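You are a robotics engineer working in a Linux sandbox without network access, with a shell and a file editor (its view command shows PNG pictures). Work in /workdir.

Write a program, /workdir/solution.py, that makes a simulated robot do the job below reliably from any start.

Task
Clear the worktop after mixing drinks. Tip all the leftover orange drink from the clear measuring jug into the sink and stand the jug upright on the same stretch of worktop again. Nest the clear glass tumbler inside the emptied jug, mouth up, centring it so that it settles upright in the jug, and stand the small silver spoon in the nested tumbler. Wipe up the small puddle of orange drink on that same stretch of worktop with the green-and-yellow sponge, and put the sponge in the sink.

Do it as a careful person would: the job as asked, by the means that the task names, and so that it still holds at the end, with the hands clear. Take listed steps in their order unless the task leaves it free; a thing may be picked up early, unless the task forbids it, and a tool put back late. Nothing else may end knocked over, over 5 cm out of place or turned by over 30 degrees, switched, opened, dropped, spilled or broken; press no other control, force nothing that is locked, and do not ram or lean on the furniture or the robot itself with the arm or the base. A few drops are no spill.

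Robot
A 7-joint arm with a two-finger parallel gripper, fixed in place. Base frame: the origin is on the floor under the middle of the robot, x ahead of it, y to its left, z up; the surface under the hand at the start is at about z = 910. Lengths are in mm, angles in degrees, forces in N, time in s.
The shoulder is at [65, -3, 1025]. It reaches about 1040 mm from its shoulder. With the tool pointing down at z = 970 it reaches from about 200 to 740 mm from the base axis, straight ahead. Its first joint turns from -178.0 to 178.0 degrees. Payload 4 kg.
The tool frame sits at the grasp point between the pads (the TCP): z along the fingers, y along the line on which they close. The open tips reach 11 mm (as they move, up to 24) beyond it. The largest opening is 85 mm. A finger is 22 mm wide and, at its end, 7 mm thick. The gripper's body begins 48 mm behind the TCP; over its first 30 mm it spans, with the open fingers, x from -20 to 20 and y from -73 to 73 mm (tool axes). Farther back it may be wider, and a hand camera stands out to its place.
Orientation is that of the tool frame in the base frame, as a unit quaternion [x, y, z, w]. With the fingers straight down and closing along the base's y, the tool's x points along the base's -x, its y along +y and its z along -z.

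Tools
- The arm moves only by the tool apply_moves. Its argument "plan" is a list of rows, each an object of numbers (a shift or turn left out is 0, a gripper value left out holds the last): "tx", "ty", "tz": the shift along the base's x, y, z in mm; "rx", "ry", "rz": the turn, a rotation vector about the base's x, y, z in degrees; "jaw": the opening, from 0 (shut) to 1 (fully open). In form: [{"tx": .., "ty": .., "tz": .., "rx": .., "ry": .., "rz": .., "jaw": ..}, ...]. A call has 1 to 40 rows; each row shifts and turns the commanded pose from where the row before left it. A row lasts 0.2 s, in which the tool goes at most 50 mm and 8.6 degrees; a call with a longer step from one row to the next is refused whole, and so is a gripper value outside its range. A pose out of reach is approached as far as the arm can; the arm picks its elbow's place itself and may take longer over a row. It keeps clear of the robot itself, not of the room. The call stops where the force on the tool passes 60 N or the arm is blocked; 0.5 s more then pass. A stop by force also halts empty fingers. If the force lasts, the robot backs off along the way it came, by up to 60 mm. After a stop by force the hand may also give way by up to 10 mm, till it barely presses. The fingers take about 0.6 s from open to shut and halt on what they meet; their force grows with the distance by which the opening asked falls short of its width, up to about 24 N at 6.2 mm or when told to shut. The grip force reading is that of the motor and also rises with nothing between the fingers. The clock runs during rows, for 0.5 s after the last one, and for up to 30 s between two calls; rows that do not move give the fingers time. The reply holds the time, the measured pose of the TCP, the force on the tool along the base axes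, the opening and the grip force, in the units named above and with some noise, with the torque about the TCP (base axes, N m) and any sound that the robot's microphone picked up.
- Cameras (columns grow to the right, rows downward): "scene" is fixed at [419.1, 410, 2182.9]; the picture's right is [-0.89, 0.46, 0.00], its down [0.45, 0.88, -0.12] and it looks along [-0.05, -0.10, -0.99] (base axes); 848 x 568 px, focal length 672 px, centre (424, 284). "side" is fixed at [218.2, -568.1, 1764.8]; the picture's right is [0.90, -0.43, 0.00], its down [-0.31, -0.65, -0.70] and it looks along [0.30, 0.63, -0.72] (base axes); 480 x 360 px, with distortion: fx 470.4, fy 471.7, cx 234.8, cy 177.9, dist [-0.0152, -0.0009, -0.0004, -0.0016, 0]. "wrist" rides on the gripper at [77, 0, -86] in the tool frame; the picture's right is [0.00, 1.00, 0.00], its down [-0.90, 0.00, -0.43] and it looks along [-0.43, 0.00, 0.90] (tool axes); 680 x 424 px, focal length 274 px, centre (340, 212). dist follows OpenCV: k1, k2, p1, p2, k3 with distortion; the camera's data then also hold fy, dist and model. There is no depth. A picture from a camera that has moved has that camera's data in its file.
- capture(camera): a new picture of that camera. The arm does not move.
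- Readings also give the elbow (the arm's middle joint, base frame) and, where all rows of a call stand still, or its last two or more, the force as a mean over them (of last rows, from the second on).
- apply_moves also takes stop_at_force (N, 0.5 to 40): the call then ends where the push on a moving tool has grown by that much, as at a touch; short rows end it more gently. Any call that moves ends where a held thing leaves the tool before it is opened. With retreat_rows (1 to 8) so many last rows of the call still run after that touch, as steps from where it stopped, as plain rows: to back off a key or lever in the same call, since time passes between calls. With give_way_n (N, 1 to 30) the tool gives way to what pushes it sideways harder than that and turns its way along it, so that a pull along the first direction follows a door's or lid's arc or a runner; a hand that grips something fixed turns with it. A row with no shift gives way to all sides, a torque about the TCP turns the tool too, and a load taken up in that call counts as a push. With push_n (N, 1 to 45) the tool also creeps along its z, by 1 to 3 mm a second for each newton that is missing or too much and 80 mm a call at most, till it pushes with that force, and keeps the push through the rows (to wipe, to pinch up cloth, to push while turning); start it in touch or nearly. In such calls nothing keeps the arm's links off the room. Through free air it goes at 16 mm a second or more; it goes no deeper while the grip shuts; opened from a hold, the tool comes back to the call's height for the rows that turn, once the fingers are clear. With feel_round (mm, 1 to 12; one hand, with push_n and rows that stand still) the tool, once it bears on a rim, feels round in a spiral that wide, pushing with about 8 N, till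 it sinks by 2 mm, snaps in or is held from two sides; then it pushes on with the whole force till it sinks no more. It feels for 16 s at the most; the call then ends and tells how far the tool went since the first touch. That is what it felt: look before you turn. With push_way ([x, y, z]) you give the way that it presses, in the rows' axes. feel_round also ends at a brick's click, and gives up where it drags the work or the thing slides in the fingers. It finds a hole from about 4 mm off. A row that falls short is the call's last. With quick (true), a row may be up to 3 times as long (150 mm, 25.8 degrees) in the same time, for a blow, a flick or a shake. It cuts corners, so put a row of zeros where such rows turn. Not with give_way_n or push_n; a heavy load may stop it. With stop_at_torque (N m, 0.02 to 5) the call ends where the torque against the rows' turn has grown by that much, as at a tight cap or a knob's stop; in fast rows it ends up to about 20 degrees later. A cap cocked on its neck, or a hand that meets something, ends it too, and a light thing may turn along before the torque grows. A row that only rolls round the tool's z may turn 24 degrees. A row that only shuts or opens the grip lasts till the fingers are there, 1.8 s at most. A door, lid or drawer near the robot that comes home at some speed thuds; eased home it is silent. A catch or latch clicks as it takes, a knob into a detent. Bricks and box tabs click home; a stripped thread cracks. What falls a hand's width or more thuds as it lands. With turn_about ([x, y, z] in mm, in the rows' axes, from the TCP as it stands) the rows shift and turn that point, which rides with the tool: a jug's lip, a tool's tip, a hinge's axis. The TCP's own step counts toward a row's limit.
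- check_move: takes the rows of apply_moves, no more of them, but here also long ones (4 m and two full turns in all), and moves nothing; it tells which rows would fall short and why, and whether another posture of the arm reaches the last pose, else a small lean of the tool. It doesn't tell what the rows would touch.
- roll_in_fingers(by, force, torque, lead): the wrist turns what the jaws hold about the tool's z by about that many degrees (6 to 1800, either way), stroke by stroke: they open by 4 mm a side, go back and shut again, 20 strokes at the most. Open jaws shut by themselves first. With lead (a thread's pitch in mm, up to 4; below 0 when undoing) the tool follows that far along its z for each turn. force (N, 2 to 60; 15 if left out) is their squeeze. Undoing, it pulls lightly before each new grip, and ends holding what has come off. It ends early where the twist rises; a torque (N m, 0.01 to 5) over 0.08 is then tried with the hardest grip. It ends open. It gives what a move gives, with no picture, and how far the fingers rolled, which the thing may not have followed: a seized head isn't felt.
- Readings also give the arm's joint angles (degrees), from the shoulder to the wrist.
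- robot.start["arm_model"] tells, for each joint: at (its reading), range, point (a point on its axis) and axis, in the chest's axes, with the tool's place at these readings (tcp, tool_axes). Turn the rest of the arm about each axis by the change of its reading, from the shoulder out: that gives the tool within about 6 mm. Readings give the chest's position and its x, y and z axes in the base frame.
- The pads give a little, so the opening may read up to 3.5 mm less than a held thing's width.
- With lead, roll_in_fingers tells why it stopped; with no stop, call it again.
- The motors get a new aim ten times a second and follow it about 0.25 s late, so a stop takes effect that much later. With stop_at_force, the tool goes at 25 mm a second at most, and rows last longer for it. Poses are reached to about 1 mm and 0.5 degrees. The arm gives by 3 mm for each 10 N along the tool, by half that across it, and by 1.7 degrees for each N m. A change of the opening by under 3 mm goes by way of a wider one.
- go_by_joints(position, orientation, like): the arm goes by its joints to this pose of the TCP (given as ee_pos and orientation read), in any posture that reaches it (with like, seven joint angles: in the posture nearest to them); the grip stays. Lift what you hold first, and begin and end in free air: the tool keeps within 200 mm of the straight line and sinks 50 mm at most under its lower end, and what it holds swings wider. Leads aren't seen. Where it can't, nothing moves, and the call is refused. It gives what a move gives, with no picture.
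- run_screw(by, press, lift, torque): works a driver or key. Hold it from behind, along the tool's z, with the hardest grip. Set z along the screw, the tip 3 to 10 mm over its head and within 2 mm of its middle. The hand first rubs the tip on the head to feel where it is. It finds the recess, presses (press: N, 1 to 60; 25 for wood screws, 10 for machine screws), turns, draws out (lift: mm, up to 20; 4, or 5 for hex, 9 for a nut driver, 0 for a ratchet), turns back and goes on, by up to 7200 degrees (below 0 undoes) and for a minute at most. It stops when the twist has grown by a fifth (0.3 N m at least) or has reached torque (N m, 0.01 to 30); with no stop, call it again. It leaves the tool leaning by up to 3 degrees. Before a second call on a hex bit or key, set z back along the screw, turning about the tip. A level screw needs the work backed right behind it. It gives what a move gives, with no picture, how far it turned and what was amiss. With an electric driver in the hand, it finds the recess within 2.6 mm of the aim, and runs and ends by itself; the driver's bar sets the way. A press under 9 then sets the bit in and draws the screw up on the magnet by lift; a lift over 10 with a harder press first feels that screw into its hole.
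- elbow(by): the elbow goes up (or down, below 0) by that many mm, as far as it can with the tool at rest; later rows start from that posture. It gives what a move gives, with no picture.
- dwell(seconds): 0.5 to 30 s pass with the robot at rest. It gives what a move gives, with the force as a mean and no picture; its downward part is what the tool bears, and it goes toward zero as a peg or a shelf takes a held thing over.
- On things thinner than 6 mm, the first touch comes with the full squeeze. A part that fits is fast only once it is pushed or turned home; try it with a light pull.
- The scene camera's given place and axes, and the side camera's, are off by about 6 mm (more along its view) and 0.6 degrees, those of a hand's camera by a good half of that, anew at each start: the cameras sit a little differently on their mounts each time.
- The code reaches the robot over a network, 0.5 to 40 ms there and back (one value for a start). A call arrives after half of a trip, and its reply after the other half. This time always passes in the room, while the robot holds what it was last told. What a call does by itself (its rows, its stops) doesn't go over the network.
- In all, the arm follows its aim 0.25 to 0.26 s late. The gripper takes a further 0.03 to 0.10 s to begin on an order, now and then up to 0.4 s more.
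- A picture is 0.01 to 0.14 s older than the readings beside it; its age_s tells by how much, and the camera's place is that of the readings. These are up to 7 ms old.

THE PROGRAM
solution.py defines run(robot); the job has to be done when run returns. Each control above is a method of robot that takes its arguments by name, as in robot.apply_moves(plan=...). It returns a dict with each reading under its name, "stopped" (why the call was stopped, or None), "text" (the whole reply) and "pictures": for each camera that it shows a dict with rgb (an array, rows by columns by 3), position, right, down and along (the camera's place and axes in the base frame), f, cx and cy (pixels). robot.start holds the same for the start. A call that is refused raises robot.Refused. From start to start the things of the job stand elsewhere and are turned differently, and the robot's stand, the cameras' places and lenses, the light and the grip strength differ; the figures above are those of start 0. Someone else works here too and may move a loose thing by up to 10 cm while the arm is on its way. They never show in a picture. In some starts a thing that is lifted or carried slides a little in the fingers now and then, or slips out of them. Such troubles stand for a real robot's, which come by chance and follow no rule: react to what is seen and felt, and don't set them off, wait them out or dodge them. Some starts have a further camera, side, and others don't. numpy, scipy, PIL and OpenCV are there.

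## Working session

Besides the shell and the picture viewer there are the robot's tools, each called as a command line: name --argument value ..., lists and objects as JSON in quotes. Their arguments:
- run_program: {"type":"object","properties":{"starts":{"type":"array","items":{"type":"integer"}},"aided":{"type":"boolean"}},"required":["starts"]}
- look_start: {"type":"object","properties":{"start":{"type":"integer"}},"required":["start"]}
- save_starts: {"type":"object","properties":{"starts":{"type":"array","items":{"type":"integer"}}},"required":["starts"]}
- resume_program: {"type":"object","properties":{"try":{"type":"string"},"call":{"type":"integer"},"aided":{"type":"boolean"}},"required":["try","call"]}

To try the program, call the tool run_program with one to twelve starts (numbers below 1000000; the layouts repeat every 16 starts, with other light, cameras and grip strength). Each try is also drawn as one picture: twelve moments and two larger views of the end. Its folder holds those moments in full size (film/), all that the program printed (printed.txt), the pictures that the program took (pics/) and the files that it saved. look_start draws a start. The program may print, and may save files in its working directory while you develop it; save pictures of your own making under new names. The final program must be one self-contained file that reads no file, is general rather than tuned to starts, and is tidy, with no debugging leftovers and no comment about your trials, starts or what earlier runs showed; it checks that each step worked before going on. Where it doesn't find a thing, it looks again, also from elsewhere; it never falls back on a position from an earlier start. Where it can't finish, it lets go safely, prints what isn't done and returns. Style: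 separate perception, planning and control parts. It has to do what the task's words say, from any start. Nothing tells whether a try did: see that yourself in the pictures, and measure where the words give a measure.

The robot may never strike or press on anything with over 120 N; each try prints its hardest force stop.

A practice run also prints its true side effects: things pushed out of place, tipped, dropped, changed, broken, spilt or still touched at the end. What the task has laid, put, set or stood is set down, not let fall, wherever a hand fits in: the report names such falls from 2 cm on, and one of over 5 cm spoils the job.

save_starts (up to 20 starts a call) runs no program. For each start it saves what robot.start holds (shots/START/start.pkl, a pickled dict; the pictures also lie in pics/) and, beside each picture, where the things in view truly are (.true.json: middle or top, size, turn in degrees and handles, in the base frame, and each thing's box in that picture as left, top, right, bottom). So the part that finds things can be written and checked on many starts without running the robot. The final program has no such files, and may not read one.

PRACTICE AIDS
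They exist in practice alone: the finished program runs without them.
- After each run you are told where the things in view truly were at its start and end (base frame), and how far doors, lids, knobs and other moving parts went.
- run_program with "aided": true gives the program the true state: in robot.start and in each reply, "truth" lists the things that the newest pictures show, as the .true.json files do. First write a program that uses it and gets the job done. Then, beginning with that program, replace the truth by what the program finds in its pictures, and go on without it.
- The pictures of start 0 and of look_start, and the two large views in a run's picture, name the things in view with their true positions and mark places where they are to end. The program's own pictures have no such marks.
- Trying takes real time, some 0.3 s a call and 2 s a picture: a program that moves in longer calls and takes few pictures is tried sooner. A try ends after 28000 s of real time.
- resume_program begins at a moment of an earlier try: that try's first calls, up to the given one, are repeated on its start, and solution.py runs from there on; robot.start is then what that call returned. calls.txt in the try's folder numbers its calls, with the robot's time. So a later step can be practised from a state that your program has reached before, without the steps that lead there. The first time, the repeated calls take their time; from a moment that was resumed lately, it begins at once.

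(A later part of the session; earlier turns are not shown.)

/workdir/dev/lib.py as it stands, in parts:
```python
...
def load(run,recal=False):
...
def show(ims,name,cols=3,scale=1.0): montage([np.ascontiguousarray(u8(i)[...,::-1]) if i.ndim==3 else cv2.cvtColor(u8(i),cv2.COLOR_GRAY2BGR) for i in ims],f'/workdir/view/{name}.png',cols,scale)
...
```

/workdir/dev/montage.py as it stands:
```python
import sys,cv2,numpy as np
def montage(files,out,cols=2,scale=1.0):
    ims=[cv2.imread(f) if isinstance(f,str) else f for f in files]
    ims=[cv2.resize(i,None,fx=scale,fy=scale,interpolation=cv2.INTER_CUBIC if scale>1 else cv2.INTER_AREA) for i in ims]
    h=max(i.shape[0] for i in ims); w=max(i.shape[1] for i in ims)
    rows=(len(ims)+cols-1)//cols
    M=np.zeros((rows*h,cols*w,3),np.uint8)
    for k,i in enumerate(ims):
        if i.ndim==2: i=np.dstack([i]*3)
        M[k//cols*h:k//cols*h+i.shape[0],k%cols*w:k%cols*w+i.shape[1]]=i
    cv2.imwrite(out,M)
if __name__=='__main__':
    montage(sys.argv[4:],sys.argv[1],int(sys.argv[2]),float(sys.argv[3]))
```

```bash
cd /workdir && cat dev/lib.py dev/held.py dev/digest.py dev/x/spy.py dev/r8.py; ls runs/017_start71 runs/017_start71/film runs/017_start74/film; timeout 100 python dev/digest.py 71 74 53
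```

```text
import sys,pickle,glob,time,os,json
sys.path.insert(0,'/workdir/dev')
from montage import montage
def DEBUG(*a): print('   #',*a)
for _f in sorted(glob.glob('/workdir/src/[a-f]*.py')): exec(compile(open(_f).read(),_f,'exec'))
np.set_printoptions(precision=1,suppress=True,linewidth=170)
def things(rep): return {a['name']:a for a in rep.get('truth') or []}
def trueK(T):
    sk=T['sink bowl inside']; return pose(at_height(sk['top'],910))@spin(z=sk['yaw'])
def loadlog(d):
    L=pickle.load(open(glob.glob(f'/workdir/runs/{d}*/log.pkl')[0],'rb')); w=85; V=[]; T={}
    for i,(*_,r) in enumerate(L):
        w=r.get('grip_width',w); T={**T,**things(r)}
        for c,p in r.get('pictures',{}).items():
            if c=='side': continue
            v=View(p,min(w,85) if c=='wrist' else None); v.T=T; v.call=i; v.opening=w; V.append(v)
    return L,V
def u8(x): return np.clip(x,0,255).astype(np.uint8)
def bgr(x): return u8(x)[::-1,:,::-1]
def true_things(T,z=910.):
    K=trueK(T); th=Things(K)
    def P(n,dy=0): t=T[n]; return pose(at_height(t['centre'],z))@spin(z=t['yaw']+dy)
    th.jug=P('measuring jug',180)@shift(14); th.tumbler=P('tumbler'); th.spoon=P('spoon')
    c=np.array(T['sponge']['corners']); e=[c[1]-c[0],c[2]-c[1]]; e=max(e,key=lambda a:np.hypot(*a[:2]))
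    th.sponge=pose(at_height(T['sponge']['centre'],z))@spin(z=bearing(e))
    th.puddle=K@shift(392,-160); th.puddle_radius=30.
    th.bystanders=[(*apply(K,[893,48,0])[:2],r,h) for r,h in((60,25),(38,60),(12,127))]+[(*apply(K,[x,212,0])[:2],14 if x<790 else 28,18) for x in range(580,880,35)]
    return th
def loadshot(i):
    s=pickle.load(open(f'/workdir/shots/{i}/start.pkl','rb')); T={}
    for f in glob.glob(f'/workdir/shots/{i}/pics/*.true.json'):
        for t in json.load(open(f))['things']: T.setdefault(t['name'],t)
    return s,T
class Rec: pass
def load(run,recal=False):
    d=sorted(glob.glob(f'/workdir/runs/*{run}/log.pkl'))[-1]; L=pickle.load(open(d,'rb')); R=Rec(); R.L=L; R.V=[]; R.S=[]; R.name=run; w=85; T={}; tool=None
    for i,(n,k,r) in enumerate(L):
        w=r.get('grip_width',w); T={**T,**things(r)}
        if 'ee_pos' in r: tool=pose(r['ee_pos'],Rotation.from_quat(r['orientation']).as_matrix())
        for c,p in r.get('pictures',{}).items():
            if c=='side': continue
            v=View(p,min(w,85) if c=='wrist' else None); v.T=T; v.call=i; v.tag=k.get('tag',''); v.tcp=tool; v.k=k; v.pic=p; v.run=run
            (R.V if c=='wrist' else R.S).append(v)
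    R.tag=lambda *ts:[v for v in R.V if v.tag in ts]
    R.survey=[v for v in R.V if 'survey' in v.tag and 'worktop' not in v.tag][:6]; R.scene=next(v for v in R.S if v.call>R.survey[-1].call); c='/tmp/cal_'+d.split('/')[-2]+'.pkl'
    if recal or not os.path.exists(c):
        K=find_kitchen([R.S[0]]); fix=calibrate_wrist(R.survey,K); K=align_kitchen(R.survey,K); sf=calibrate_scene(R.scene,R.survey,K)
        pickle.dump((K,fix,sf),open(c,'wb'))
    R.K,R.fix,R.sfix=pickle.load(open(c,'rb'))
    for v in R.V: v.correct(R.fix)
    for v in R.S: v.correct(R.sfix)
    return R
RUNS=['start%d'%n for n in (16,17,20,22,24,31)]
def show(ims,name,cols=3,scale=1.0): montage([np.ascontiguousarray(u8(i)[...,::-1]) if i.ndim==3 else cv2.cvtColor(u8(i),cv2.COLOR_GRAY2BGR) for i in ims],f'/workdir/view/{name}.png',cols,scale)
def draw(v,pts,im=None,col=(0,255,255)):
    im=np.ascontiguousarray(u8(v.rgb)) if im is None else im
    for p in v.project(pts).reshape(-1,2):
        if 0<=p[0]<im.shape[1]-1 and 0<=p[1]<im.shape[0]-1: im[int(round(p[1])),int(round(p[0]))]=col
    return im
def truth(v,name):
    n={'jug':'measuring jug'}.get(name,name); t=v.T[n]; c=np.array(t['centre'],float)
    if name=='sponge':
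        k=np.array(t['corners']); e=max([k[1]-k[0],k[2]-k[1]],key=lambda a:np.hypot(*a[:2])); return pose(at_height(c,910))@spin(z=bearing(e))
    p=pose(at_height(c,910))@spin(z=t.get('yaw',0))
    return p@spin(z=180)@shift(14.6) if name=='jug' else p
def err(p,t,name):
    e=inverse(t)@p; a=bearing(e[:3,0]); a=0 if name=='tumbler' else wrap(2*a)/2 if name=='sponge' else a
    return '(%.1f %.1f %.1f°)'%(e[0,3],e[1,3],a)

def loadpics(run):
    """Views from a run's pics folder (works for unaided runs too); opening is taken as 85 unless given."""
    d=sorted(glob.glob(f'/workdir/runs/*{run}'))[-1]; out=[]
    for f in sorted(glob.glob(d+'/pics/*.json')):
        if 'side' in f or 'true' in f: continue
        p=json.load(open(f)); p['rgb']=cv2.imread(f[:-4]+'png')[...,::-1]; v=View(p,85 if 'wrist' in f else None); v.file=f.split('/')[-1][:-5]; v.pic=p; out.append(v)
    return out

SURV=RUNS+['start%d'%n for n in (98,99,100,101,102,103,104,106,107,109,110,111)]
import sys,re,glob,numpy as np
np.set_printoptions(precision=0,suppress=True)
name=sys.argv[1]
for r in sys.argv[2:]:
    L=open(sorted(glob.glob(f'/workdir/runs/*start{r}/dev.txt'))[-1]).read().split('\n'); out=[]
    for a,b in zip(L,L[1:]):
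        m=re.match(r'   HELD (\w+) true centre in tool \[(.*?)\] thought \[(.*?)\] tilt (\S+)',a); k=re.match(r'   # find_in_hand \w+ score (\S+) apart (\S+) centre \[(.*?)\] turn \[(.*?)\]',b)
        if m and k and m.group(1)==name:
            t,p,e,tn=[np.array(x.split(),float) for x in (m.group(2),m.group(3),k.group(3),k.group(4))]
            out.append('s%.0f a%.0f prior%s est%s T%s'%(float(k.group(1)),float(k.group(2)),p-t,e-t,tn))
    print(r,' | '.join(re.sub(r'\[ *','[',re.sub(r'\.? +',' ',o)).replace('.]',']') for o in out))
import sys,re,glob
for r in sys.argv[1:]:
    f=sorted(glob.glob(f'/workdir/runs/*start{r}/dev.txt'))[-1]; L=open(f).read().split('\n'); S={}
    print('==',r); n=0
    for i,l in enumerate(L):
        m=re.match(r'(\d+) ',l)
        if m: n=int(m.group(1))
        m=re.match(r'   # find (\w+) (n\d) score ([\d.]+) at \[(.*?)\] (?:err \[(.*?)\] yaw (\S+))?',l)
        if m:
            e=[float(x) for x in (m.group(5) or '0 0 0').split()]; bad=(e[0]**2+e[1]**2)**.5>3.5 or (m.group(1) in('jug','spoon') and abs(float(m.group(6) or 0))>6)
            S.setdefault(m.group(1)+m.group(2),[]).append('%.0f%s'%(float(m.group(3)),'!(%.0f,%.0f,%s°)'%(e[0],e[1],m.group(6)) if bad else ''))
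        m=re.match(r'   # find_in_hand (\w+) score (\S+) apart (\S+)',l)
        if m: S.setdefault('H'+m.group(1),[]).append('%.0f/%.0f'%(float(m.group(2)),float(m.group(3))))
        m=re.match(r'   # (drink_left|standing_spoon|puddle_left) (\S+)',l)
        if m: S.setdefault(m.group(1),[]).append(m.group(2))
        if l.startswith('!!!') or 'sound' in l.lower(): print('  ',n,l[:230])
        m=re.match(r'   MOVED (.*?) \[(.*?)\] -> \[(.*?)\](.*)',l)
        if m:
            a,b=[[float(x) for x in m.group(k).split(',')] for k in (2,3)]
            if ((a[0]-b[0])**2+(a[1]-b[1])**2)**.5>6 or a[2]-b[2]>26: print('  ',n,l.strip())
    print('   '+' | '.join(k+' '+' '.join(v) for k,v in S.items()))


# ---------------------------------------------------------------- development only
import pickle,time,traceback,sys
np.set_printoptions(precision=1,suppress=True,linewidth=200)
_out=[None]
def LOG(*a): print(*a,file=_out[0],flush=True)
NAMES={'jug':'measuring jug','tumbler':'tumbler','spoon':'spoon','sponge':'sponge'}
CENTRE={'jug':[-14.3,0,72.5],'tumbler':[0,0,46],'spoon':[0,0,9],'sponge':[0,0,15.5]}
def _tag():
    skip={'f','_tag','command','picture','follow','run','do','attempt','<module>','<listcomp>','w','_run'}
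    return '/'.join(fr.name for fr in traceback.extract_stack() if fr.filename==_tag.__code__.co_filename and fr.name not in skip)
class Spy:
    def __init__(s,r): s.r=r; s.start=r.start; s.Refused=r.Refused; s.log=[('start',{},r.start)]; s.T={}; s.note(r.start); s.job=None
    def note(s,rep):
        for a in rep.get('truth') or []:
            o=s.T.get(a['name']); s.T[a['name']]=a
            if o and a['name'] in NAMES.values() and getattr(s,'job',None) and NAMES.get(s.job.arm.held)!=a['name'] and np.linalg.norm(np.subtract(o['centre'],a['centre']))>5:
                LOG('   MOVED',a['name'],o['centre'],'->',a['centre'],'yaw',o.get('yaw'),a.get('yaw'),'tilt',a.get('tilt'))
    def __getattr__(s,n):
        def f(**k):
            t=time.time(); rep=getattr(s.r,n)(**k); arm=s.job.arm; tag=_tag()
            s.log.append((n,dict(k,tag=tag,held=arm.held,grasp=arm.grasp.copy(),fix=s.job.wrist_fix,things=s.job.things and dict(vars(s.job.things))),rep)); s.note(rep)
            if 'ee_pos' in rep:
                snd=[l[:150] for l in rep['text'].split('\n') if 'sound' in l.lower() or 'heard' in l.lower()]
                LOG(len(s.log)-1,tag,rep['clock'],rep['ee_pos'],'F',rep['contact_force'],'w',rep['grip_width'],rep['grasp_force'],'q',[round(a) for a in rep['joint angles']],(rep['stopped'] or '')[:70],*snd)
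            else:
                LOG(len(s.log)-1,tag,k['camera'])
                t=[a for a in rep.get('truth') or [] if a['name']==NAMES.get(arm.held)]
                if t: LOG('   HELD',arm.held,'true centre in tool',apply(inverse(arm.pose),t[0]['centre']),'thought',apply(inverse(arm.grasp),CENTRE[arm.held]),'tilt',t[0].get('tilt'),'w',arm.opening)
            return rep
        return f
def _wrap(name,say):
    f=globals()[name]
    def w(*a,**k):
        t=time.process_time(); r=f(*a,**k)
        try: LOG('   #',name,say(r,*a,**k),'t%.1f'%(time.process_time()-t))
        except Exception as e: LOG('   #',name,'?',repr(e))
        return r
    globals()[name]=w
def _find(r,name,views,*a,**k):
    t=_spy.T.get(NAMES[name]); e=''
    if t: e='err %s yaw %.0f'%((apply(r[0],CENTRE[name])-t['centre']),wrap(2*(bearing(r[0][:3,0])-t.get('yaw',0)))/2)
    return '%s n%d score %.1f at %s %s'%(name,len(views),r[1],r[0][:2,3],e)
def _hand(r,name,view,tool,grasp):
    d=inverse(r[0])@grasp
    return '%s score %.1f apart %.1f centre %s turn %s'%(name,r[1],apart(inverse(r[0]),inverse(grasp)),apply(inverse(r[0]),CENTRE[name]),turn_vector(d[:3,:3]))
_run=run
class DevJob(Job):
    extra=set()
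    def wipe_puddle(self):
        if 'wipe' in self.extra and self.things.puddle is not None:
            self.extra.discard('wipe'); self.take('sponge')
            views=[self.look(self.things.puddle[:3,3],260.0,high=16.0,aside=aside,lean=lean) for aside,lean in((30.,0.),(-30.,10.))]
            puddle_left([view.without(hull("sponge",view.tool@inverse(self.arm.grasp)),9) for view in views],self.things)
        Job.wipe_puddle(self)
    def stand_spoon(self):
        if 'spoon' in self.extra and self.things.nested is not None:
            self.extra.discard('spoon'); standing_spoon([self.look(self.things.jug[:3,3]+100.0*UP,270.0,lean=lean) for lean in(35.,0.)],self.things)
        Job.stand_spoon(self)
def run(robot):
    global _spy
    _out[0]=open('dev.txt','w'); _spy=Spy(robot); job=_spy.job=DevJob(_spy); job.extra=set(EXTRA); t0=time.time()
    _wrap('find',_find); _wrap('find_in_hand',_hand)
    for n in('drink_left','standing_spoon'): _wrap(n,lambda r,*a:'%.3f'%r)
    _wrap('puddle_left',lambda r,*a:'%.3f'%r); _wrap('find_puddle',lambda r,v,th:r[0] is not None and (apply(inverse(th.kitchen),r[0][:3,3]),round(r[1])))
    _wrap('find_bystanders',lambda r,v,th:(len(r),max(b[3] for b in r)))
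    _wrap('calibrate_wrist',lambda r,*a:(r[:3,3],turn_vector(r[:3,:3])))
    real=print
    def both(*a,**k):
        real(*a,**k)
        if not k: LOG('!!!',*a)
    globals()['print']=both
    try: print('undone',job.do(),'clock',job.arm.reading['clock'],'real %.0f'%(time.time()-t0))
    except Exception: print(traceback.format_exc()[-1200:])
    finally: pickle.dump(_spy.log,open('log.pkl','wb'))
EXTRA=()
from lib import *
from multiprocessing import Pool
cv2.setNumThreads(1)
D=pickle.load(open('/tmp/spoon_held.pkl','rb'))+pickle.load(open('/tmp/spoon_held2.pkl','rb'))
D=[d for d in D if d[3]>5]
SL=[(0,0),(0,10),(0,-10),(8,17),(-8,-17),(8,-12),(-8,12)]
def one(d):
    r,tag,pic,w,fix,tcp,grasp,T=d; v=View(pic,w,fix); out=[]
    true=inverse(grasp); true[:3,3]+=np.clip(apply(inverse(tcp),T['centre'])-apply(true,[0,0,9]),-9,9)*[1,0,0]
    for dx,a in SL:
        prior=inverse(shift(z=21.)@shift(dx)@spin(y=a)@shift(z=-21.)@true)
        g,s=find_in_hand('spoon',v,tcp,prior); e=apply(inverse(g),SPOON_TIP)-apply(true,SPOON_TIP)
        out.append('%4.1f a%-3.0f(%3.0f %3.0f)'%(s,apart(inverse(g),inverse(prior)),e[0],e[2]))
    return '%s %+d h%3.0f '%(r,np.sign(grasp[0,0]),grasp[0,3])+'|'.join(out)
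with Pool(2) as P:
    for l in P.imap(one,D): print(l,flush=True)
runs/017_start71:
calls.txt
dev.txt
film
film.png
log.pkl
pics
printed.txt
solution.py

runs/017_start71/film:
00_0s.png
01_17s.png
02_61s.png
03_87s.png
04_121s.png
05_158s.png
06_200s.png
07_255s.png
08_325s.png
09_388s.png
10_467s.png
11_556s.png

runs/017_start74/film:
00_0s.png
01_13s.png
02_32s.png
03_64s.png
04_90s.png
05_111s.png
06_137s.png
07_170s.png
08_204s.png
09_228s.png
10_271s.png
11_322s.png
== 71
   162 !!! Trouble: the spoon does not go into the tumbler
   163 MOVED spoon [552.0, -303.0, 1084.0] -> [568.0, -322.0, 1047.0] yaw 147.0 145.0 tilt 29
   227 !!! undone [] clock 555.8 real 1343
   jugn6 36 33 | tumblern6 27 24 27 | spoonn6 43 17!(373,-65,-61°) | spongen6 23!(-4,1,-27°) 26!(-5,1,-28°) | jugn1 13 13 14 13 17 17 17 17 17 18 | Hjug 14/10 16/11 12/12 15/16 | drink_left 0.036 | tumblern1 16 14 17 20 20 21 21 21 | Htumbler 22/4 22/4 | spoonn1 19 18 19 18 16 | Hspoon 5/53 4/18 6/59 6/6 5/2 5/18 4/9 4/11 | standing_spoon 9.619 | spongen1 14 14 18 | puddle_left 0.090
== 74
   77 MOVED spoon [824.0, -204.0, 919.0] -> [830.0, -202.0, 924.0] yaw -82.0 -80.0 tilt 65
   93 MOVED spoon [607.0, -78.0, 1017.0] -> [616.0, -84.0, 1013.0] yaw 125.0 131.0 tilt 91
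   140 !!! undone [] clock 322.4 real 974
   jugn6 44 | tumblern6 36 | spoonn6 33 | spongen6 27 | jugn1 16 16 15 14 16 18 16 | Hjug 16/10 18/8 15/13 16/12 | drink_left -0.000 | tumblern1 11 8!(-4,1,-69°) 16 20 20 | Htumbler 16/10 22/10 | spoonn1 18 17 | Hspoon 3/10 3/10 | standing_spoon 8.265 | spongen1 14 15 18 | puddle_left 0.100
== 53
   183 !!! undone [] clock 435.2 real 1177
   jugn6 37 | tumblern6 35 | spoonn6 41 | spongen6 30 | jugn1 13 13 13!(-2,-3,-8°) 14 13 14 18 17 18 17 14 | Hjug 16/19 14/21 16/3 10/24 13/24 14/3 | drink_left 0.032 | tumblern1 15 16 19 23 22 22 20 | Htumbler 22/8 23/19 23/14 23/3 | spoonn1 20 20 20 19 15 | Hspoon 8/14 7/9 6/5 7/22 9/35 8/7 | standing_spoon 13.305 | spongen1 14 13!(-2,-3,64°) 18 | puddle_left 0.065
```

```bash
cd /workdir && sed -n '/^7[0-9] .*stand_spoon/,/^17[0-9] /p' runs/017_start71/dev.txt | cut -c1-260 | head -150
```

```text
70 stand_spoon/stand_spoon/take_for_jug/take/pick_up/set_fingers/rest 180.0 [554.4, -298.4, 1167.7] F [0.2, 0.2, 0.6] w 30.7 0.0 q [-30, 32, 4, 41, -2, 97, -29] 
71 stand_spoon/stand_spoon/take_for_jug/take/pick_up/travel/swing 183.0 [514.3, -324.1, 1156.9] F [0.0, -0.3, -0.1] w 30.7 0.0 q [-35, 28, 5, 49, -7, 94, -70] 
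72 stand_spoon/stand_spoon/take_for_jug/take/pick_up/travel/swing 185.8 [473.5, -343.2, 1146.2] F [0.3, 0.2, -0.5] w 30.7 0.1 q [-41, 26, 5, 56, -10, 91, -112] 
73 stand_spoon/stand_spoon/take_for_jug/take/pick_up/travel/swing 188.7 [432.1, -355.1, 1135.8] F [0.1, -0.2, 0.2] w 30.7 0.0 q [-50, 22, 0, 64, -11, 87, -155] 
74 stand_spoon/stand_spoon/take_for_jug/take/pick_up/travel/swing 190.6 [431.8, -355.3, 995.6] F [0.4, 0.1, -0.3] w 30.7 0.1 q [-49, 25, 2, 86, -13, 63, -149] 
75 stand_spoon/stand_spoon/take_for_jug/take/pick_up/aimed/snap wrist
   # find spoon n1 score 19.4 at [ 444.7 -352.5] err [ 0.7 -0.5  0. ] yaw 0 t1.9
76 stand_spoon/stand_spoon/take_for_jug/take/pick_up/feel 194.9 [437.5, -352.7, 954.9] F [0.0, 0.3, 0.2] w 30.7 0.0 q [-49, 27, 2, 90, -14, 57, -148] 
77 stand_spoon/stand_spoon/take_for_jug/take/pick_up/aimed/snap wrist
   # find spoon n1 score 18.4 at [ 444.4 -352. ] err [0.4 0.  0. ] yaw 1 t1.6
78 stand_spoon/stand_spoon/take_for_jug/take/pick_up/lower/feel 197.4 [439.2, -352.6, 946.6] F [0.0, -0.1, -0.2] w 30.7 0.0 q [-49, 28, 2, 90, -14, 56, -148] 
79 stand_spoon/stand_spoon/take_for_jug/take/pick_up/lower/feel 199.8 [439.0, -352.2, 937.4] F [-1.4, -0.3, 0.7] w 30.7 0.1 q [-48, 29, 2, 91, -14, 54, -147] stopped in row 9: the force on the tool changed by as much as was aske
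80 stand_spoon/stand_spoon/take_for_jug/take/pick_up/close_on/set_fingers 200.9 [439.0, -352.1, 937.5] F [-0.1, 0.1, 0.3] w 7.5 36.8 q [-48, 29, 2, 91, -14, 54, -147] 
81 stand_spoon/stand_spoon/take_for_jug/take/pick_up/close_on/set_fingers/rest 201.9 [439.0, -352.2, 937.5] F [-1.0, -0.1, 1.0] w 7.5 36.8 q [-48, 29, 2, 91, -14, 54, -147] 
82 stand_spoon/stand_spoon/take_for_jug/take/pick_up/go 202.8 [439.0, -352.3, 951.2] F [-0.6, -0.3, -0.2] w 7.5 36.9 q [-48, 28, 2, 90, -14, 56, -148] 
83 stand_spoon/stand_spoon/take_for_jug/take/pick_up/go 204.2 [430.3, -344.7, 976.6] F [-0.5, 0.2, -1.3] w 7.5 36.9 q [-48, 25, 2, 89, -14, 59, -148] 
84 stand_spoon/stand_spoon/take_for_jug/take/pick_up/snap wrist
   HELD spoon true centre in tool [-1.4  0.8 18.4] thought [-1.2  0.6 19.2] tilt 19 w 7.5
   # find_in_hand spoon score 5.0 apart 53.4 centre [-2.2  0.6 18.9] turn [ -1.7 -16.5   0.8] t1.5
85 stand_spoon/stand_spoon/take_for_jug/take/put/go 212.9 [398.3, -182.7, 1062.3] F [0.1, -0.2, -0.6] w 7.5 37.0 q [-46, 20, -20, 81, 0, 91, -62] 
86 stand_spoon/stand_spoon/take_for_jug/take/put/snap wrist
   HELD spoon true centre in tool [-1.1  0.9 19.1] thought [-1.2  0.6 19.2] tilt 19 w 7.5
   # find_in_hand spoon score 4.3 apart 17.8 centre [-6.2  1.3 19.2] turn [ 0.3 -4.  -0.2] t1.7
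87 stand_spoon/stand_spoon/take_for_jug/take/put/lower/feel 219.8 [398.9, -184.0, 949.5] F [0.3, -0.3, 0.0] w 7.5 36.7 q [-45, 26, -18, 95, 2, 72, -61] 
88 stand_spoon/stand_spoon/take_for_jug/take/put/lower/feel 221.7 [398.8, -183.4, 937.5] F [-1.0, -0.2, 0.6] w 7.5 36.8 q [-45, 27, -17, 96, 2, 70, -61] stopped in row 7: the force on the tool changed by as much as was aske
   MOVED spoon [396.0, -179.0, 920.0] -> [391.0, -179.0, 919.0] yaw -91.0 -91.0 tilt 17
89 stand_spoon/stand_spoon/take_for_jug/take/put/let_go/set_fingers 222.8 [398.8, -183.4, 937.5] F [0.3, -0.3, 0.3] w 30.0 0.0 q [-45, 27, -17, 96, 2, 70, -61] 
90 stand_spoon/stand_spoon/take_for_jug/take/put/let_go/set_fingers/rest 223.8 [398.8, -183.4, 937.5] F [-0.4, -0.9, 0.4] w 30.0 0.0 q [-45, 27, -17, 96, 2, 70, -61] 
91 stand_spoon/stand_spoon/take_for_jug/take/put/go 226.0 [401.9, -188.4, 997.1] F [0.9, 0.7, 0.2] w 30.0 0.1 q [-45, 24, -17, 89, 1, 80, -60] 
92 stand_spoon/stand_spoon/take_for_jug/take/put/snap wrist
   # find spoon n1 score 18.8 at [ 389.5 -177.7] err [-1.5  1.3  0. ] yaw -1 t1.9
93 stand_spoon/stand_spoon/take_for_jug/take/pick_up/set_fingers 229.9 [401.9, -188.4, 997.0] F [-1.2, -0.5, 0.0] w 30.0 0.0 q [-45, 24, -17, 89, 1, 80, -60] 
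94 stand_spoon/stand_spoon/take_for_jug/take/pick_up/set_fingers/rest 230.9 [401.9, -188.4, 997.0] F [-0.6, 0.4, 0.3] w 30.0 0.0 q [-45, 24, -17, 89, 1, 80, -60] 
95 stand_spoon/stand_spoon/take_for_jug/take/pick_up/travel/swing 233.2 [391.7, -128.1, 994.9] F [0.0, 0.6, 1.0] w 30.0 0.0 q [-13, 8, 0, 108, 11, 62, -84] 
96 stand_spoon/stand_spoon/take_for_jug/take/pick_up/aimed/snap wrist
   # find spoon n1 score 17.5 at [ 389.8 -178.2] err [-1.2  0.8  0. ] yaw -2 t1.6
97 stand_spoon/stand_spoon/take_for_jug/take/pick_up/feel 237.2 [391.8, -132.1, 954.8] F [-0.8, 0.3, 0.0] w 30.0 0.1 q [-13, 12, 1, 113, 12, 54, -86] 
98 stand_spoon/stand_spoon/take_for_jug/take/pick_up/aimed/snap wrist
   # find spoon n1 score 15.9 at [ 389.7 -177.7] err [-1.3  1.3  0. ] yaw -2 t1.7
99 stand_spoon/stand_spoon/take_for_jug/take/pick_up/lower/feel 239.8 [392.1, -133.2, 946.4] F [0.0, -0.2, -0.4] w 30.0 0.0 q [-13, 12, 1, 114, 12, 53, -86] 
100 stand_spoon/stand_spoon/take_for_jug/take/pick_up/lower/feel 242.3 [392.6, -133.3, 935.1] F [0.3, 0.1, 0.1] w 30.0 0.0 q [-13, 13, 1, 115, 12, 51, -87] stopped in row 10: the force on the tool changed by as much as was ask
101 stand_spoon/stand_spoon/take_for_jug/take/pick_up/close_on/set_fingers 243.3 [392.6, -133.2, 935.8] F [-1.0, -0.3, 2.3] w 11.0 37.0 q [-13, 13, 1, 115, 12, 51, -87] 
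102 stand_spoon/stand_spoon/take_for_jug/take/pick_up/close_on/set_fingers/rest 244.3 [392.7, -133.2, 935.8] F [-1.1, -0.4, 2.4] w 11.0 36.0 q [-13, 13, 1, 115, 12, 51, -87] 
103 stand_spoon/stand_spoon/take_for_jug/take/pick_up/go 245.2 [392.0, -133.9, 949.8] F [-0.1, 0.5, -0.6] w 11.0 36.8 q [-12, 12, 1, 113, 12, 54, -87] 
104 stand_spoon/stand_spoon/take_for_jug/take/pick_up/go 246.9 [372.6, -125.0, 1006.0] F [0.4, 0.1, -0.6] w 11.0 36.2 q [-12, 5, 1, 110, 11, 64, -85] 
105 stand_spoon/stand_spoon/take_for_jug/take/pick_up/snap wrist
   HELD spoon true centre in tool [42.3 -1.  24.9] thought [41.2 -0.  23.4] tilt 15 w 11.0
   # find_in_hand spoon score 5.8 apart 59.2 centre [44.2  0.8 34.6] turn [ -2.1 -16.   -1.3] t1.5
106 stand_spoon/stand_spoon/look_at_jug/look/travel/swing 251.8 [375.4, -139.5, 1079.8] F [1.4, -0.2, 0.4] w 11.0 36.6 q [-23, 3, 8, 98, -8, 77, -35] 
107 stand_spoon/stand_spoon/look_at_jug/look/travel/swing 255.0 [384.9, -159.3, 1189.3] F [0.6, 0.2, 0.2] w 11.0 36.9 q [-31, 0, 18, 87, -27, 90, 15] 
108 stand_spoon/stand_spoon/look_at_jug/look/travel/swing 257.0 [528.8, -230.0, 1190.2] F [0.2, -0.7, 0.0] w 11.0 36.7 q [-41, 22, 0, 59, -27, 92, 6] 
109 stand_spoon/stand_spoon/look_at_jug/look/snap wrist
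   HELD spoon true centre in tool [42.5 -1.2 25.2] thought [44.2  0.8 34.6] tilt 41 w 11.0
   # find jug n1 score 16.6 at [ 557.2 -296.2] err [-1.  -0.9  0.5] yaw -2 t0.5
   # find tumbler n1 score 20.1 at [ 556.9 -296.8] err [-0.1 -0.8  0. ] yaw 14 t0.0
110 stand_spoon/stand_spoon/travel/swing 260.6 [555.4, -244.6, 1200.0] F [1.1, 0.5, -1.2] w 11.0 36.9 q [-42, 18, 2, 66, -32, 79, -36] 
111 stand_spoon/stand_spoon/travel/swing 263.4 [572.9, -267.5, 1214.2] F [-0.2, -0.2, -0.7] w 11.0 36.3 q [-43, 15, 2, 73, -36, 67, -79] 
112 stand_spoon/stand_spoon/travel/swing 266.3 [579.3, -297.7, 1229.4] F [-0.6, -0.6, -1.4] w 11.0 37.0 q [-44, 12, 1, 80, -40, 55, -123] 
113 stand_spoon/stand_spoon/snap wrist
   HELD spoon true centre in tool [42.4 -1.5 24.8] thought [44.2  0.8 34.6] tilt 62 w 11.0
   # find_in_hand spoon score 6.0 apart 5.9 centre [43.3  0.3 34. ] turn [-1.2  0.8 -0.8] t1.4
114 stand_spoon/stand_spoon/lower/feel 273.3 [576.2, -297.9, 1122.3] F [0.2, -0.2, -0.8] w 11.1 37.1 q [-47, 15, -1, 96, -52, 41, -104] stopped in row 25: the force on the tool changed by as much as was ask
115 stand_spoon/stand_spoon/back_along/go 276.3 [578.2, -296.5, 1229.0] F [-1.2, -0.6, 0.3] w 11.1 36.5 q [-43, 12, 3, 80, -41, 55, -122] 
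116 stand_spoon/stand_spoon/look_at_jug/look/travel/swing 279.2 [573.2, -266.5, 1213.2] F [-0.5, 0.2, -0.9] w 11.1 36.0 q [-43, 15, 2, 73, -36, 67, -80] 
117 stand_spoon/stand_spoon/look_at_jug/look/travel/swing 282.1 [555.6, -244.2, 1199.4] F [-0.4, 0.0, 0.6] w 11.1 36.7 q [-41, 19, 2, 66, -31, 80, -37] 
118 stand_spoon/stand_spoon/look_at_jug/look/travel/swing 285.0 [528.5, -230.3, 1189.2] F [0.1, -0.4, -1.1] w 11.1 36.3 q [-42, 22, -2, 59, -26, 91, 6] 
119 stand_spoon/stand_spoon/look_at_jug/look/snap wrist
   HELD spoon true centre in tool [42.3 -0.6 19.1] thought [44.2  0.8 34.6] tilt 45 w 11.1
   # find jug n1 score 17.4 at [ 554.6 -297.7] err [-1.6 -0.3  0.5] yaw 1 t0.9
   # find tumbler n1 score 20.4 at [ 555.5 -298. ] err [-0.5 -1.   0. ] yaw 16 t0.0
120 stand_spoon/stand_spoon/travel/swing 289.2 [535.0, -268.7, 1191.0] F [0.3, 0.4, -0.9] w 11.1 37.0 q [-36, 18, -2, 63, -9, 79, 53] 
121 stand_spoon/stand_spoon/travel/swing 292.4 [548.2, -302.5, 1230.3] F [0.7, 0.2, -0.7] w 11.1 36.9 q [-29, 14, -1, 66, 8, 68, 101] 
122 stand_spoon/stand_spoon/travel/swing 295.6 [570.3, -314.2, 1298.8] F [1.2, 0.2, -1.7] w 11.1 37.2 q [-24, 9, -3, 70, 25, 56, 148] 
123 stand_spoon/stand_spoon/travel/swing 297.0 [570.2, -314.0, 1228.9] F [0.0, 0.7, 0.3] w 11.1 37.1 q [-24, 8, -2, 84, 30, 44, 140] 
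124 stand_spoon/stand_spoon/snap wrist
   HELD spoon true centre in tool [42.8 -0.9 18.8] thought [44.2  0.8 34.6] tilt 57 w 11.1
   # find_in_hand spoon score 4.7 apart 2.4 centre [43.8  0.8 34.3] turn [-0.1  0.5  0.4] t2.0
125 stand_spoon/stand_spoon/lower/feel 304.5 [568.9, -313.2, 1122.7] F [0.0, -0.5, -0.4] w 11.1 37.1 q [-20, 11, 2, 100, 44, 28, 122] stopped in row 25: the force on the tool changed by as much as was ask
126 stand_spoon/stand_spoon/back_along/go 307.4 [570.5, -313.7, 1229.4] F [0.0, -0.3, 0.1] w 11.1 36.9 q [-24, 8, -3, 84, 29, 44, 141] 
127 stand_spoon/stand_spoon/look_at_jug/look/travel/swing 310.8 [544.9, -318.4, 1210.0] F [0.1, -0.2, -0.7] w 11.1 36.6 q [-28, 14, 1, 70, 9, 64, 94] 
128 stand_spoon/stand_spoon/look_at_jug/look/travel/swing 313.9 [538.4, -280.0, 1218.1] F [-0.4, 0.2, 0.0] w 11.1 36.7 q [-35, 19, 0, 55, -9, 84, 47] 
129 stand_spoon/stand_spoon/look_at_jug/look/travel/swing 317.0 [526.3, -231.3, 1259.9] F [-1.3, -0.6, -0.2] w 11.1 36.7 q [-41, 25, 3, 41, -29, 105, 0] 
130 stand_spoon/stand_spoon/look_at_jug/look/travel/swing 318.6 [526.9, -231.2, 1190.1] F [0.6, 0.3, -0.8] w 11.1 36.6 q [-40, 22, 3, 59, -28, 92, 7] 
131 stand_spoon/stand_spoon/look_at_jug/look/snap wrist
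   HELD spoon true centre in tool [42.  -0.7 19. ] thought [44.2  0.8 34.6] tilt 47 w 11.1
   # find jug n1 score 17.0 at [ 553.4 -296.9] err [-1.8 -0.7  0.5] yaw -0 t0.6
   # find tumbler n1 score 21.3 at [ 554.2 -297.5] err [ 0.2 -0.5  0. ] yaw 16 t0.0
132 stand_spoon/stand_spoon/travel/swing 322.2 [522.5, -267.2, 1180.2] F [-0.1, 0.2, -0.6] w 11.1 36.8 q [-32, 19, 1, 61, -6, 84, 47] 
133 stand_spoon/stand_spoon/travel/swing 325.0 [533.7, -303.7, 1218.4] F [-1.4, 0.2, -0.7] w 11.1 37.1 q [-24, 16, -1, 63, 17, 75, 88] 
134 stand_spoon/stand_spoon/travel/swing 327.8 [564.2, -317.2, 1299.2] F [-0.3, -1.1, -0.6] w 11.1 36.8 q [-16, 14, -1, 64, 38, 68, 129] 
135 stand_spoon/stand_spoon/travel/swing 329.1 [564.5, -316.8, 1229.1] F [-0.3, -0.2, 0.3] w 11.1 37.3 q [-15, 13, 0, 78, 42, 58, 119] 
136 stand_spoon/stand_spoon/snap wrist
   HELD spoon true centre in tool [42.8 -0.8 19.1] thought [44.2  0.8 34.6] tilt 58 w 11.1
   # find_in_hand spoon score 4.7 apart 17.7 centre [51.8  1.1 37.4] turn [-0.4 -3.2 -0.8] t1.6
137 stand_spoon/stand_spoon/lower/feel 336.2 [563.1, -314.7, 1124.6] F [-0.4, 1.0, 1.6] w 2.7 30.8 q [-13, 15, 2, 95, 52, 45, 102] stopped in row 25: the force on the tool changed by as much as was ask
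138 stand_spoon/stand_spoon/back_along/go 339.1 [563.7, -316.5, 1228.6] F [0.2, -0.1, -0.6] w 2.7 31.1 q [-15, 13, 0, 79, 42, 58, 119] 
139 stand_spoon/stand_spoon/look_at_jug/look/travel/swing 340.6 [563.9, -317.0, 1297.7] F [-0.3, -0.1, -0.1] w 2.7 31.6 q [-16, 14, -1, 65, 38, 68, 128] 
140 stand_spoon/stand_spoon/look_at_jug/look/travel/swing 343.4 [533.4, -302.9, 1218.3] F [0.5, 0.1, -0.9] w 2.7 31.1 q [-24, 16, 0, 63, 16, 76, 88] 
141 stand_spoon/stand_spoon/look_at_jug/look/travel/swing 346.2 [521.6, -266.3, 1180.9] F [0.7, 0.6, -1.2] w 2.7 30.8 q [-33, 19, 0, 62, -5, 83, 47] 
142 stand_spoon/stand_spoon/look_at_jug/look/travel/swing 349.0 [525.0, -231.0, 1189.5] F [-0.5, -0.9, -0.9] w 2.7 31.3 q [-41, 21, 2, 60, -27, 91, 6] 
143 stand_spoon/stand_spoon/look_at_jug/look/snap wrist
   HELD spoon true centre in tool [40.8 -3.9 17.4] thought [44.2  0.8 34.6] tilt 114 w 2.7
   # find jug n1 score 17.3 at [ 549.5 -294.6] err [-1.3 -1.1  0.5] yaw -1 t0.6
   # find tumbler n1 score 21.0 at [ 550.6 -295.4] err [-0.4 -1.4  0. ] yaw 18 t0.0
144 stand_spoon/stand_spoon/travel/swing 352.9 [529.0, -268.6, 1191.0] F [0.3, -0.7, -0.2] w 2.7 31.1 q [-36, 17, -1, 64, -10, 79, 54] 
145 stand_spoon/stand_spoon/travel/swing 356.0 [542.2, -301.7, 1228.9] F [-1.2, 0.1, -0.9] w 2.7 31.1 q [-29, 13, -1, 68, 7, 67, 101] 
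146 stand_spoon/stand_spoon/travel/swing 359.1 [565.7, -311.4, 1298.8] F [-0.3, 0.6, -0.3] w 2.7 31.3 q [-24, 8, -3, 71, 25, 56, 148] 
147 stand_spoon/stand_spoon/travel/swing 360.4 [565.6, -311.3, 1228.9] F [-0.3, 1.3, -0.3] w 2.7 31.2 q [-23, 8, -2, 85, 30, 44, 140] 
148 stand_spoon/stand_spoon/snap wrist
   HELD spoon true centre in tool [40.7 -3.5 16.5] thought [44.2  0.8 34.6] tilt 98 w 2.7
   # find_in_hand spoon score 4.4 apart 8.9 centre [41.6 -2.  33.9] turn [ 1.   0.9 -1. ] t1.7
149 stand_spoon/stand_spoon/lower/feel 367.2 [563.3, -309.9, 1132.4] F [-0.2, 0.3, -0.1] w 2.7 31.4 q [-20, 10, 2, 100, 43, 29, 124] stopped in row 23: the force on the tool changed by as much as was ask
150 stand_spoon/stand_spoon/back_along/go 370.0 [565.7, -311.4, 1229.1] F [0.2, -0.7, 0.5] w 2.7 31.4 q [-23, 8, -2, 85, 30, 44, 140] 
151 stand_spoon/stand_spoon/look_at_jug/look/travel/swing 373.4 [538.5, -316.4, 1209.6] F [0.8, 0.1, 0.3] w 2.7 31.6 q [-28, 13, 1, 71, 10, 64, 94] 
152 stand_spoon/stand_spoon/look_at_jug/look/travel/swing 376.4 [531.8, -278.2, 1216.9] F [0.2, 0.6, -0.1] w 2.7 31.2 q [-35, 18, 1, 57, -9, 84, 47] 
153 stand_spoon/stand_spoon/look_at_jug/look/travel/swing 379.5 [520.6, -228.5, 1259.9] F [0.0, 0.3, -0.4] w 2.7 31.4 q [-42, 24, 1, 43, -28, 104, 0] 
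154 stand_spoon/stand_spoon/look_at_jug/look/travel/swing 381.1 [520.5, -228.3, 1190.4] F [-0.6, 0.3, -0.5] w 2.7 30.8 q [-42, 20, 1, 61, -27, 91, 7] 
155 stand_spoon/stand_spoon/look_at_jug/look/snap wrist
   HELD spoon true centre in tool [40.9 -4.3 17.7] thought [44.2  0.8 34.6] tilt 114 w 2.7
   # find jug n1 score 17.7 at [ 547.3 -293.1] err [-1.5 -0.6  0.5] yaw -1 t0.5
   # find tumbler n1 score 20.8 at [ 548.6 -293.9] err [-0.4 -0.9  0. ] yaw 18 t0.0
156 stand_spoon/stand_spoon/travel/swing 385.0 [526.3, -265.9, 1191.3] F [-0.1, 0.3, -0.3] w 2.7 31.4 q [-36, 17, -2, 64, -9, 80, 53] 
157 stand_spoon/stand_spoon/travel/swing 388.1 [539.1, -299.6, 1229.2] F [-0.1, 1.0, -0.3] w 2.7 31.7 q [-29, 12, -1, 68, 8, 68, 101] 
158 stand_spoon/stand_spoon/travel/swing 391.2 [563.6, -310.3, 1298.9] F [-0.4, 0.9, -0.1] w 2.7 31.0 q [-24, 8, -2, 72, 25, 55, 148] 
159 stand_spoon/stand_spoon/travel/swing 392.6 [563.8, -309.7, 1229.5] F [-0.9, -1.4, -0.9] w 2.7 31.5 q [-23, 8, -2, 85, 30, 44, 140] 
160 stand_spoon/stand_spoon/snap wrist
   HELD spoon true centre in tool [40.5 -3.6 17.7] thought [44.2  0.8 34.6] tilt 98 w 2.7
   # find_in_hand spoon score 4.1 apart 11.1 centre [42.1 -2.1 35.4] turn [ 1.9 -1.  -1. ] t1.5
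161 stand_spoon/stand_spoon/lower/feel 399.1 [562.4, -308.6, 1136.1] F [0.4, -0.3, -0.1] w 2.7 31.7 q [-20, 10, 2, 100, 42, 30, 124] stopped in row 23: the force on the tool changed by as much as was ask
162 stand_spoon/stand_spoon/back_along/go 401.8 [563.8, -310.7, 1228.4] F [-0.8, 1.2, -1.2] w 2.7 31.3 q [-23, 8, -2, 85, 30, 44, 140] 
!!! Trouble: the spoon does not go into the tumbler
163 clear_hand/feel 406.9 [563.6, -310.0, 1125.5] F [0.9, -0.4, -0.4] w 2.7 31.4 q [-20, 10, 2, 101, 43, 28, 123] stopped in row 23: the force on the tool changed by as much as was ask
   MOVED spoon [552.0, -303.0, 1084.0] -> [568.0, -322.0, 1047.0] yaw 147.0 145.0 tilt 29
164 clear_hand/let_go/set_fingers 407.8 [563.6, -310.1, 1125.8] F [0.1, -0.7, 0.2] w 29.9 0.1 q [-20, 10, 2, 101, 43, 28, 123] 
165 clear_hand/let_go/set_fingers/rest 408.9 [563.6, -310.1, 1125.6] F [-0.1, -0.5, 0.3] w 29.9 0.0 q [-20, 10, 2, 101, 43, 28, 123] 
166 clear_hand/go 411.0 [545.9, -291.6, 1179.6] F [0.7, -0.2, 0.3] w 29.9 0.0 q [-20, 5, -1, 97, 36, 36, 131] 
167 clear_hand/rise/go 412.7 [545.9, -291.7, 1179.5] F [-0.1, 0.1, 0.3] w 29.9 0.1 q [-20, 5, -1, 97, 36, 36, 131] 
168 survey/look/travel/swing 415.9 [531.8, -311.4, 1186.2] F [-0.1, -0.2, 0.2] w 29.9 0.1 q [-21, 9, 0, 87, 31, 50, 84] 
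169 survey/look/travel/swing 419.0 [515.6, -313.1, 1190.7] F [-0.4, -0.2, 1.0] w 29.9 0.0 q [-21, 12, 1, 77, 26, 64, 38] 
170 survey/look/travel/swing 422.0 [499.9, -300.6, 1195.2] F [0.0, 1.1, -0.2] w 29.9 0.1 q [-21, 16, 2, 67, 21, 79, -9] 
```

View /workdir/runs/017_start74/film.png

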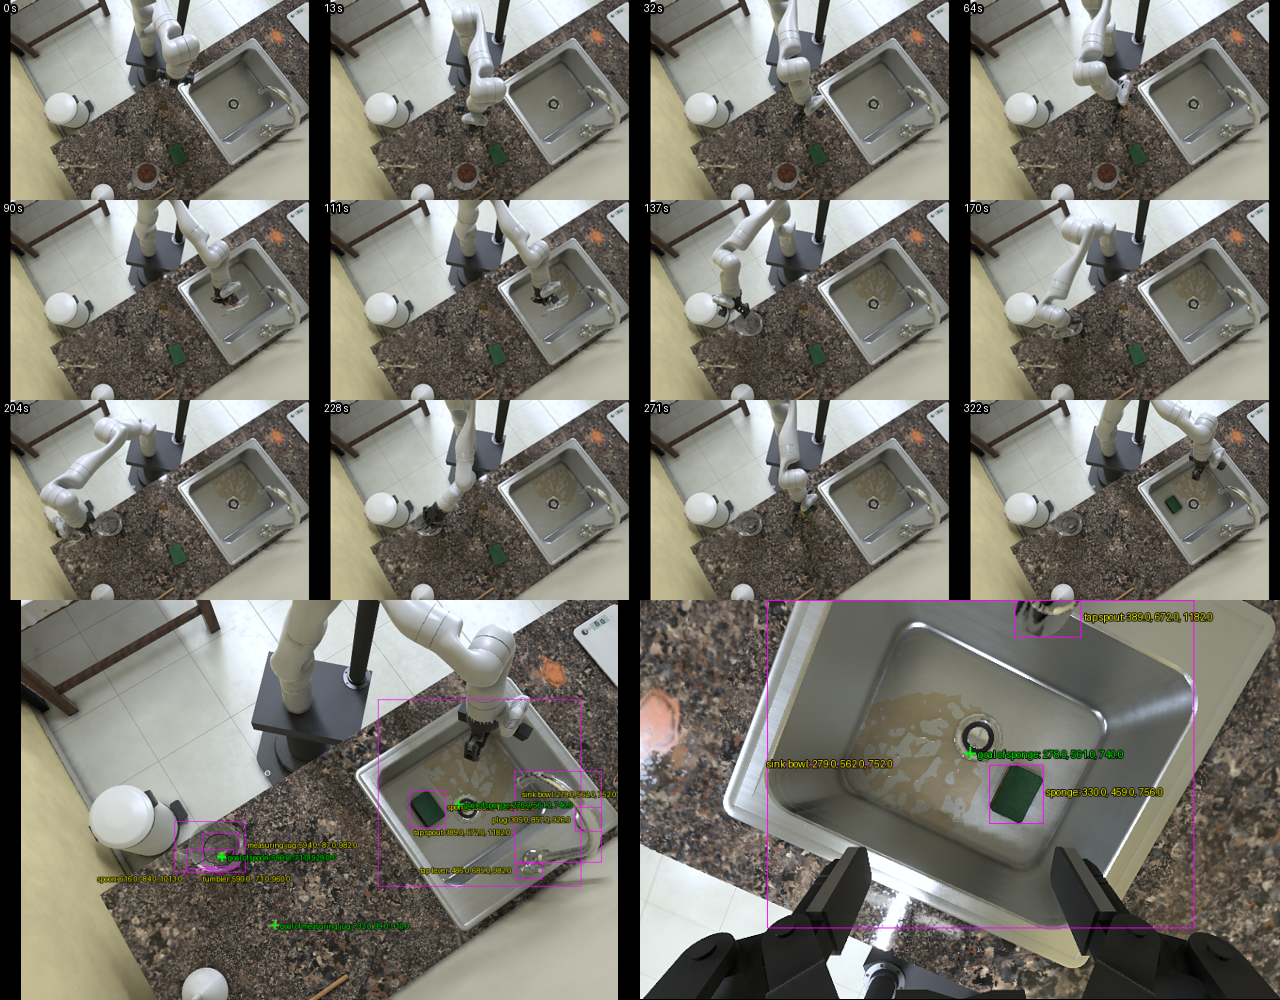

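```bash
cd /workdir && cat > dev/v9.py <<'EOF'
from lib import *
ims=[]
for run in ('start74','start71'):
    R=load(run)
    vs=[v for v in R.V if 'stand_spoon' in v.tag]
    print(run,[(v.call,v.tag.split('/')[-2:]) for v in vs])
    if run=='start74': ims+=[v.rgb for v in vs[-4:]]
    else:
        ims+=[v.rgb for v in vs if v.call in(84,105,113)]
        sv=[v for v in R.V if 'survey' in v.tag][6:]
        ims+=[v.rgb for v in sv[:2]]
show(ims,'a',3,0.9)
EOF
timeout 300 python dev/v9.py
```

```text
start74 [(73, ['aimed', 'snap']), (75, ['aimed', 'snap']), (82, ['pick_up', 'snap']), (86, ['look', 'snap']), (91, ['stand_spoon', 'snap']), (101, ['look', 'snap']), (105, ['look', 'snap'])]
start71 [(75, ['aimed', 'snap']), (77, ['aimed', 'snap']), (84, ['pick_up', 'snap']), (86, ['put', 'snap']), (92, ['put', 'snap']), (96, ['aimed', 'snap']), (98, ['aimed', 'snap']), (105, ['pick_up', 'snap']), (109, ['look', 'snap']), (113, ['stand_spoon', 'snap']), (119, ['look', 'snap']), (124, ['stand_spoon', 'snap']), (131, ['look', 'snap']), (136, ['stand_spoon', 'snap']), (143, ['look', 'snap']), (148, ['stand_spoon', 'snap']), (155, ['look', 'snap']), (160, ['stand_spoon', 'snap'])]
```

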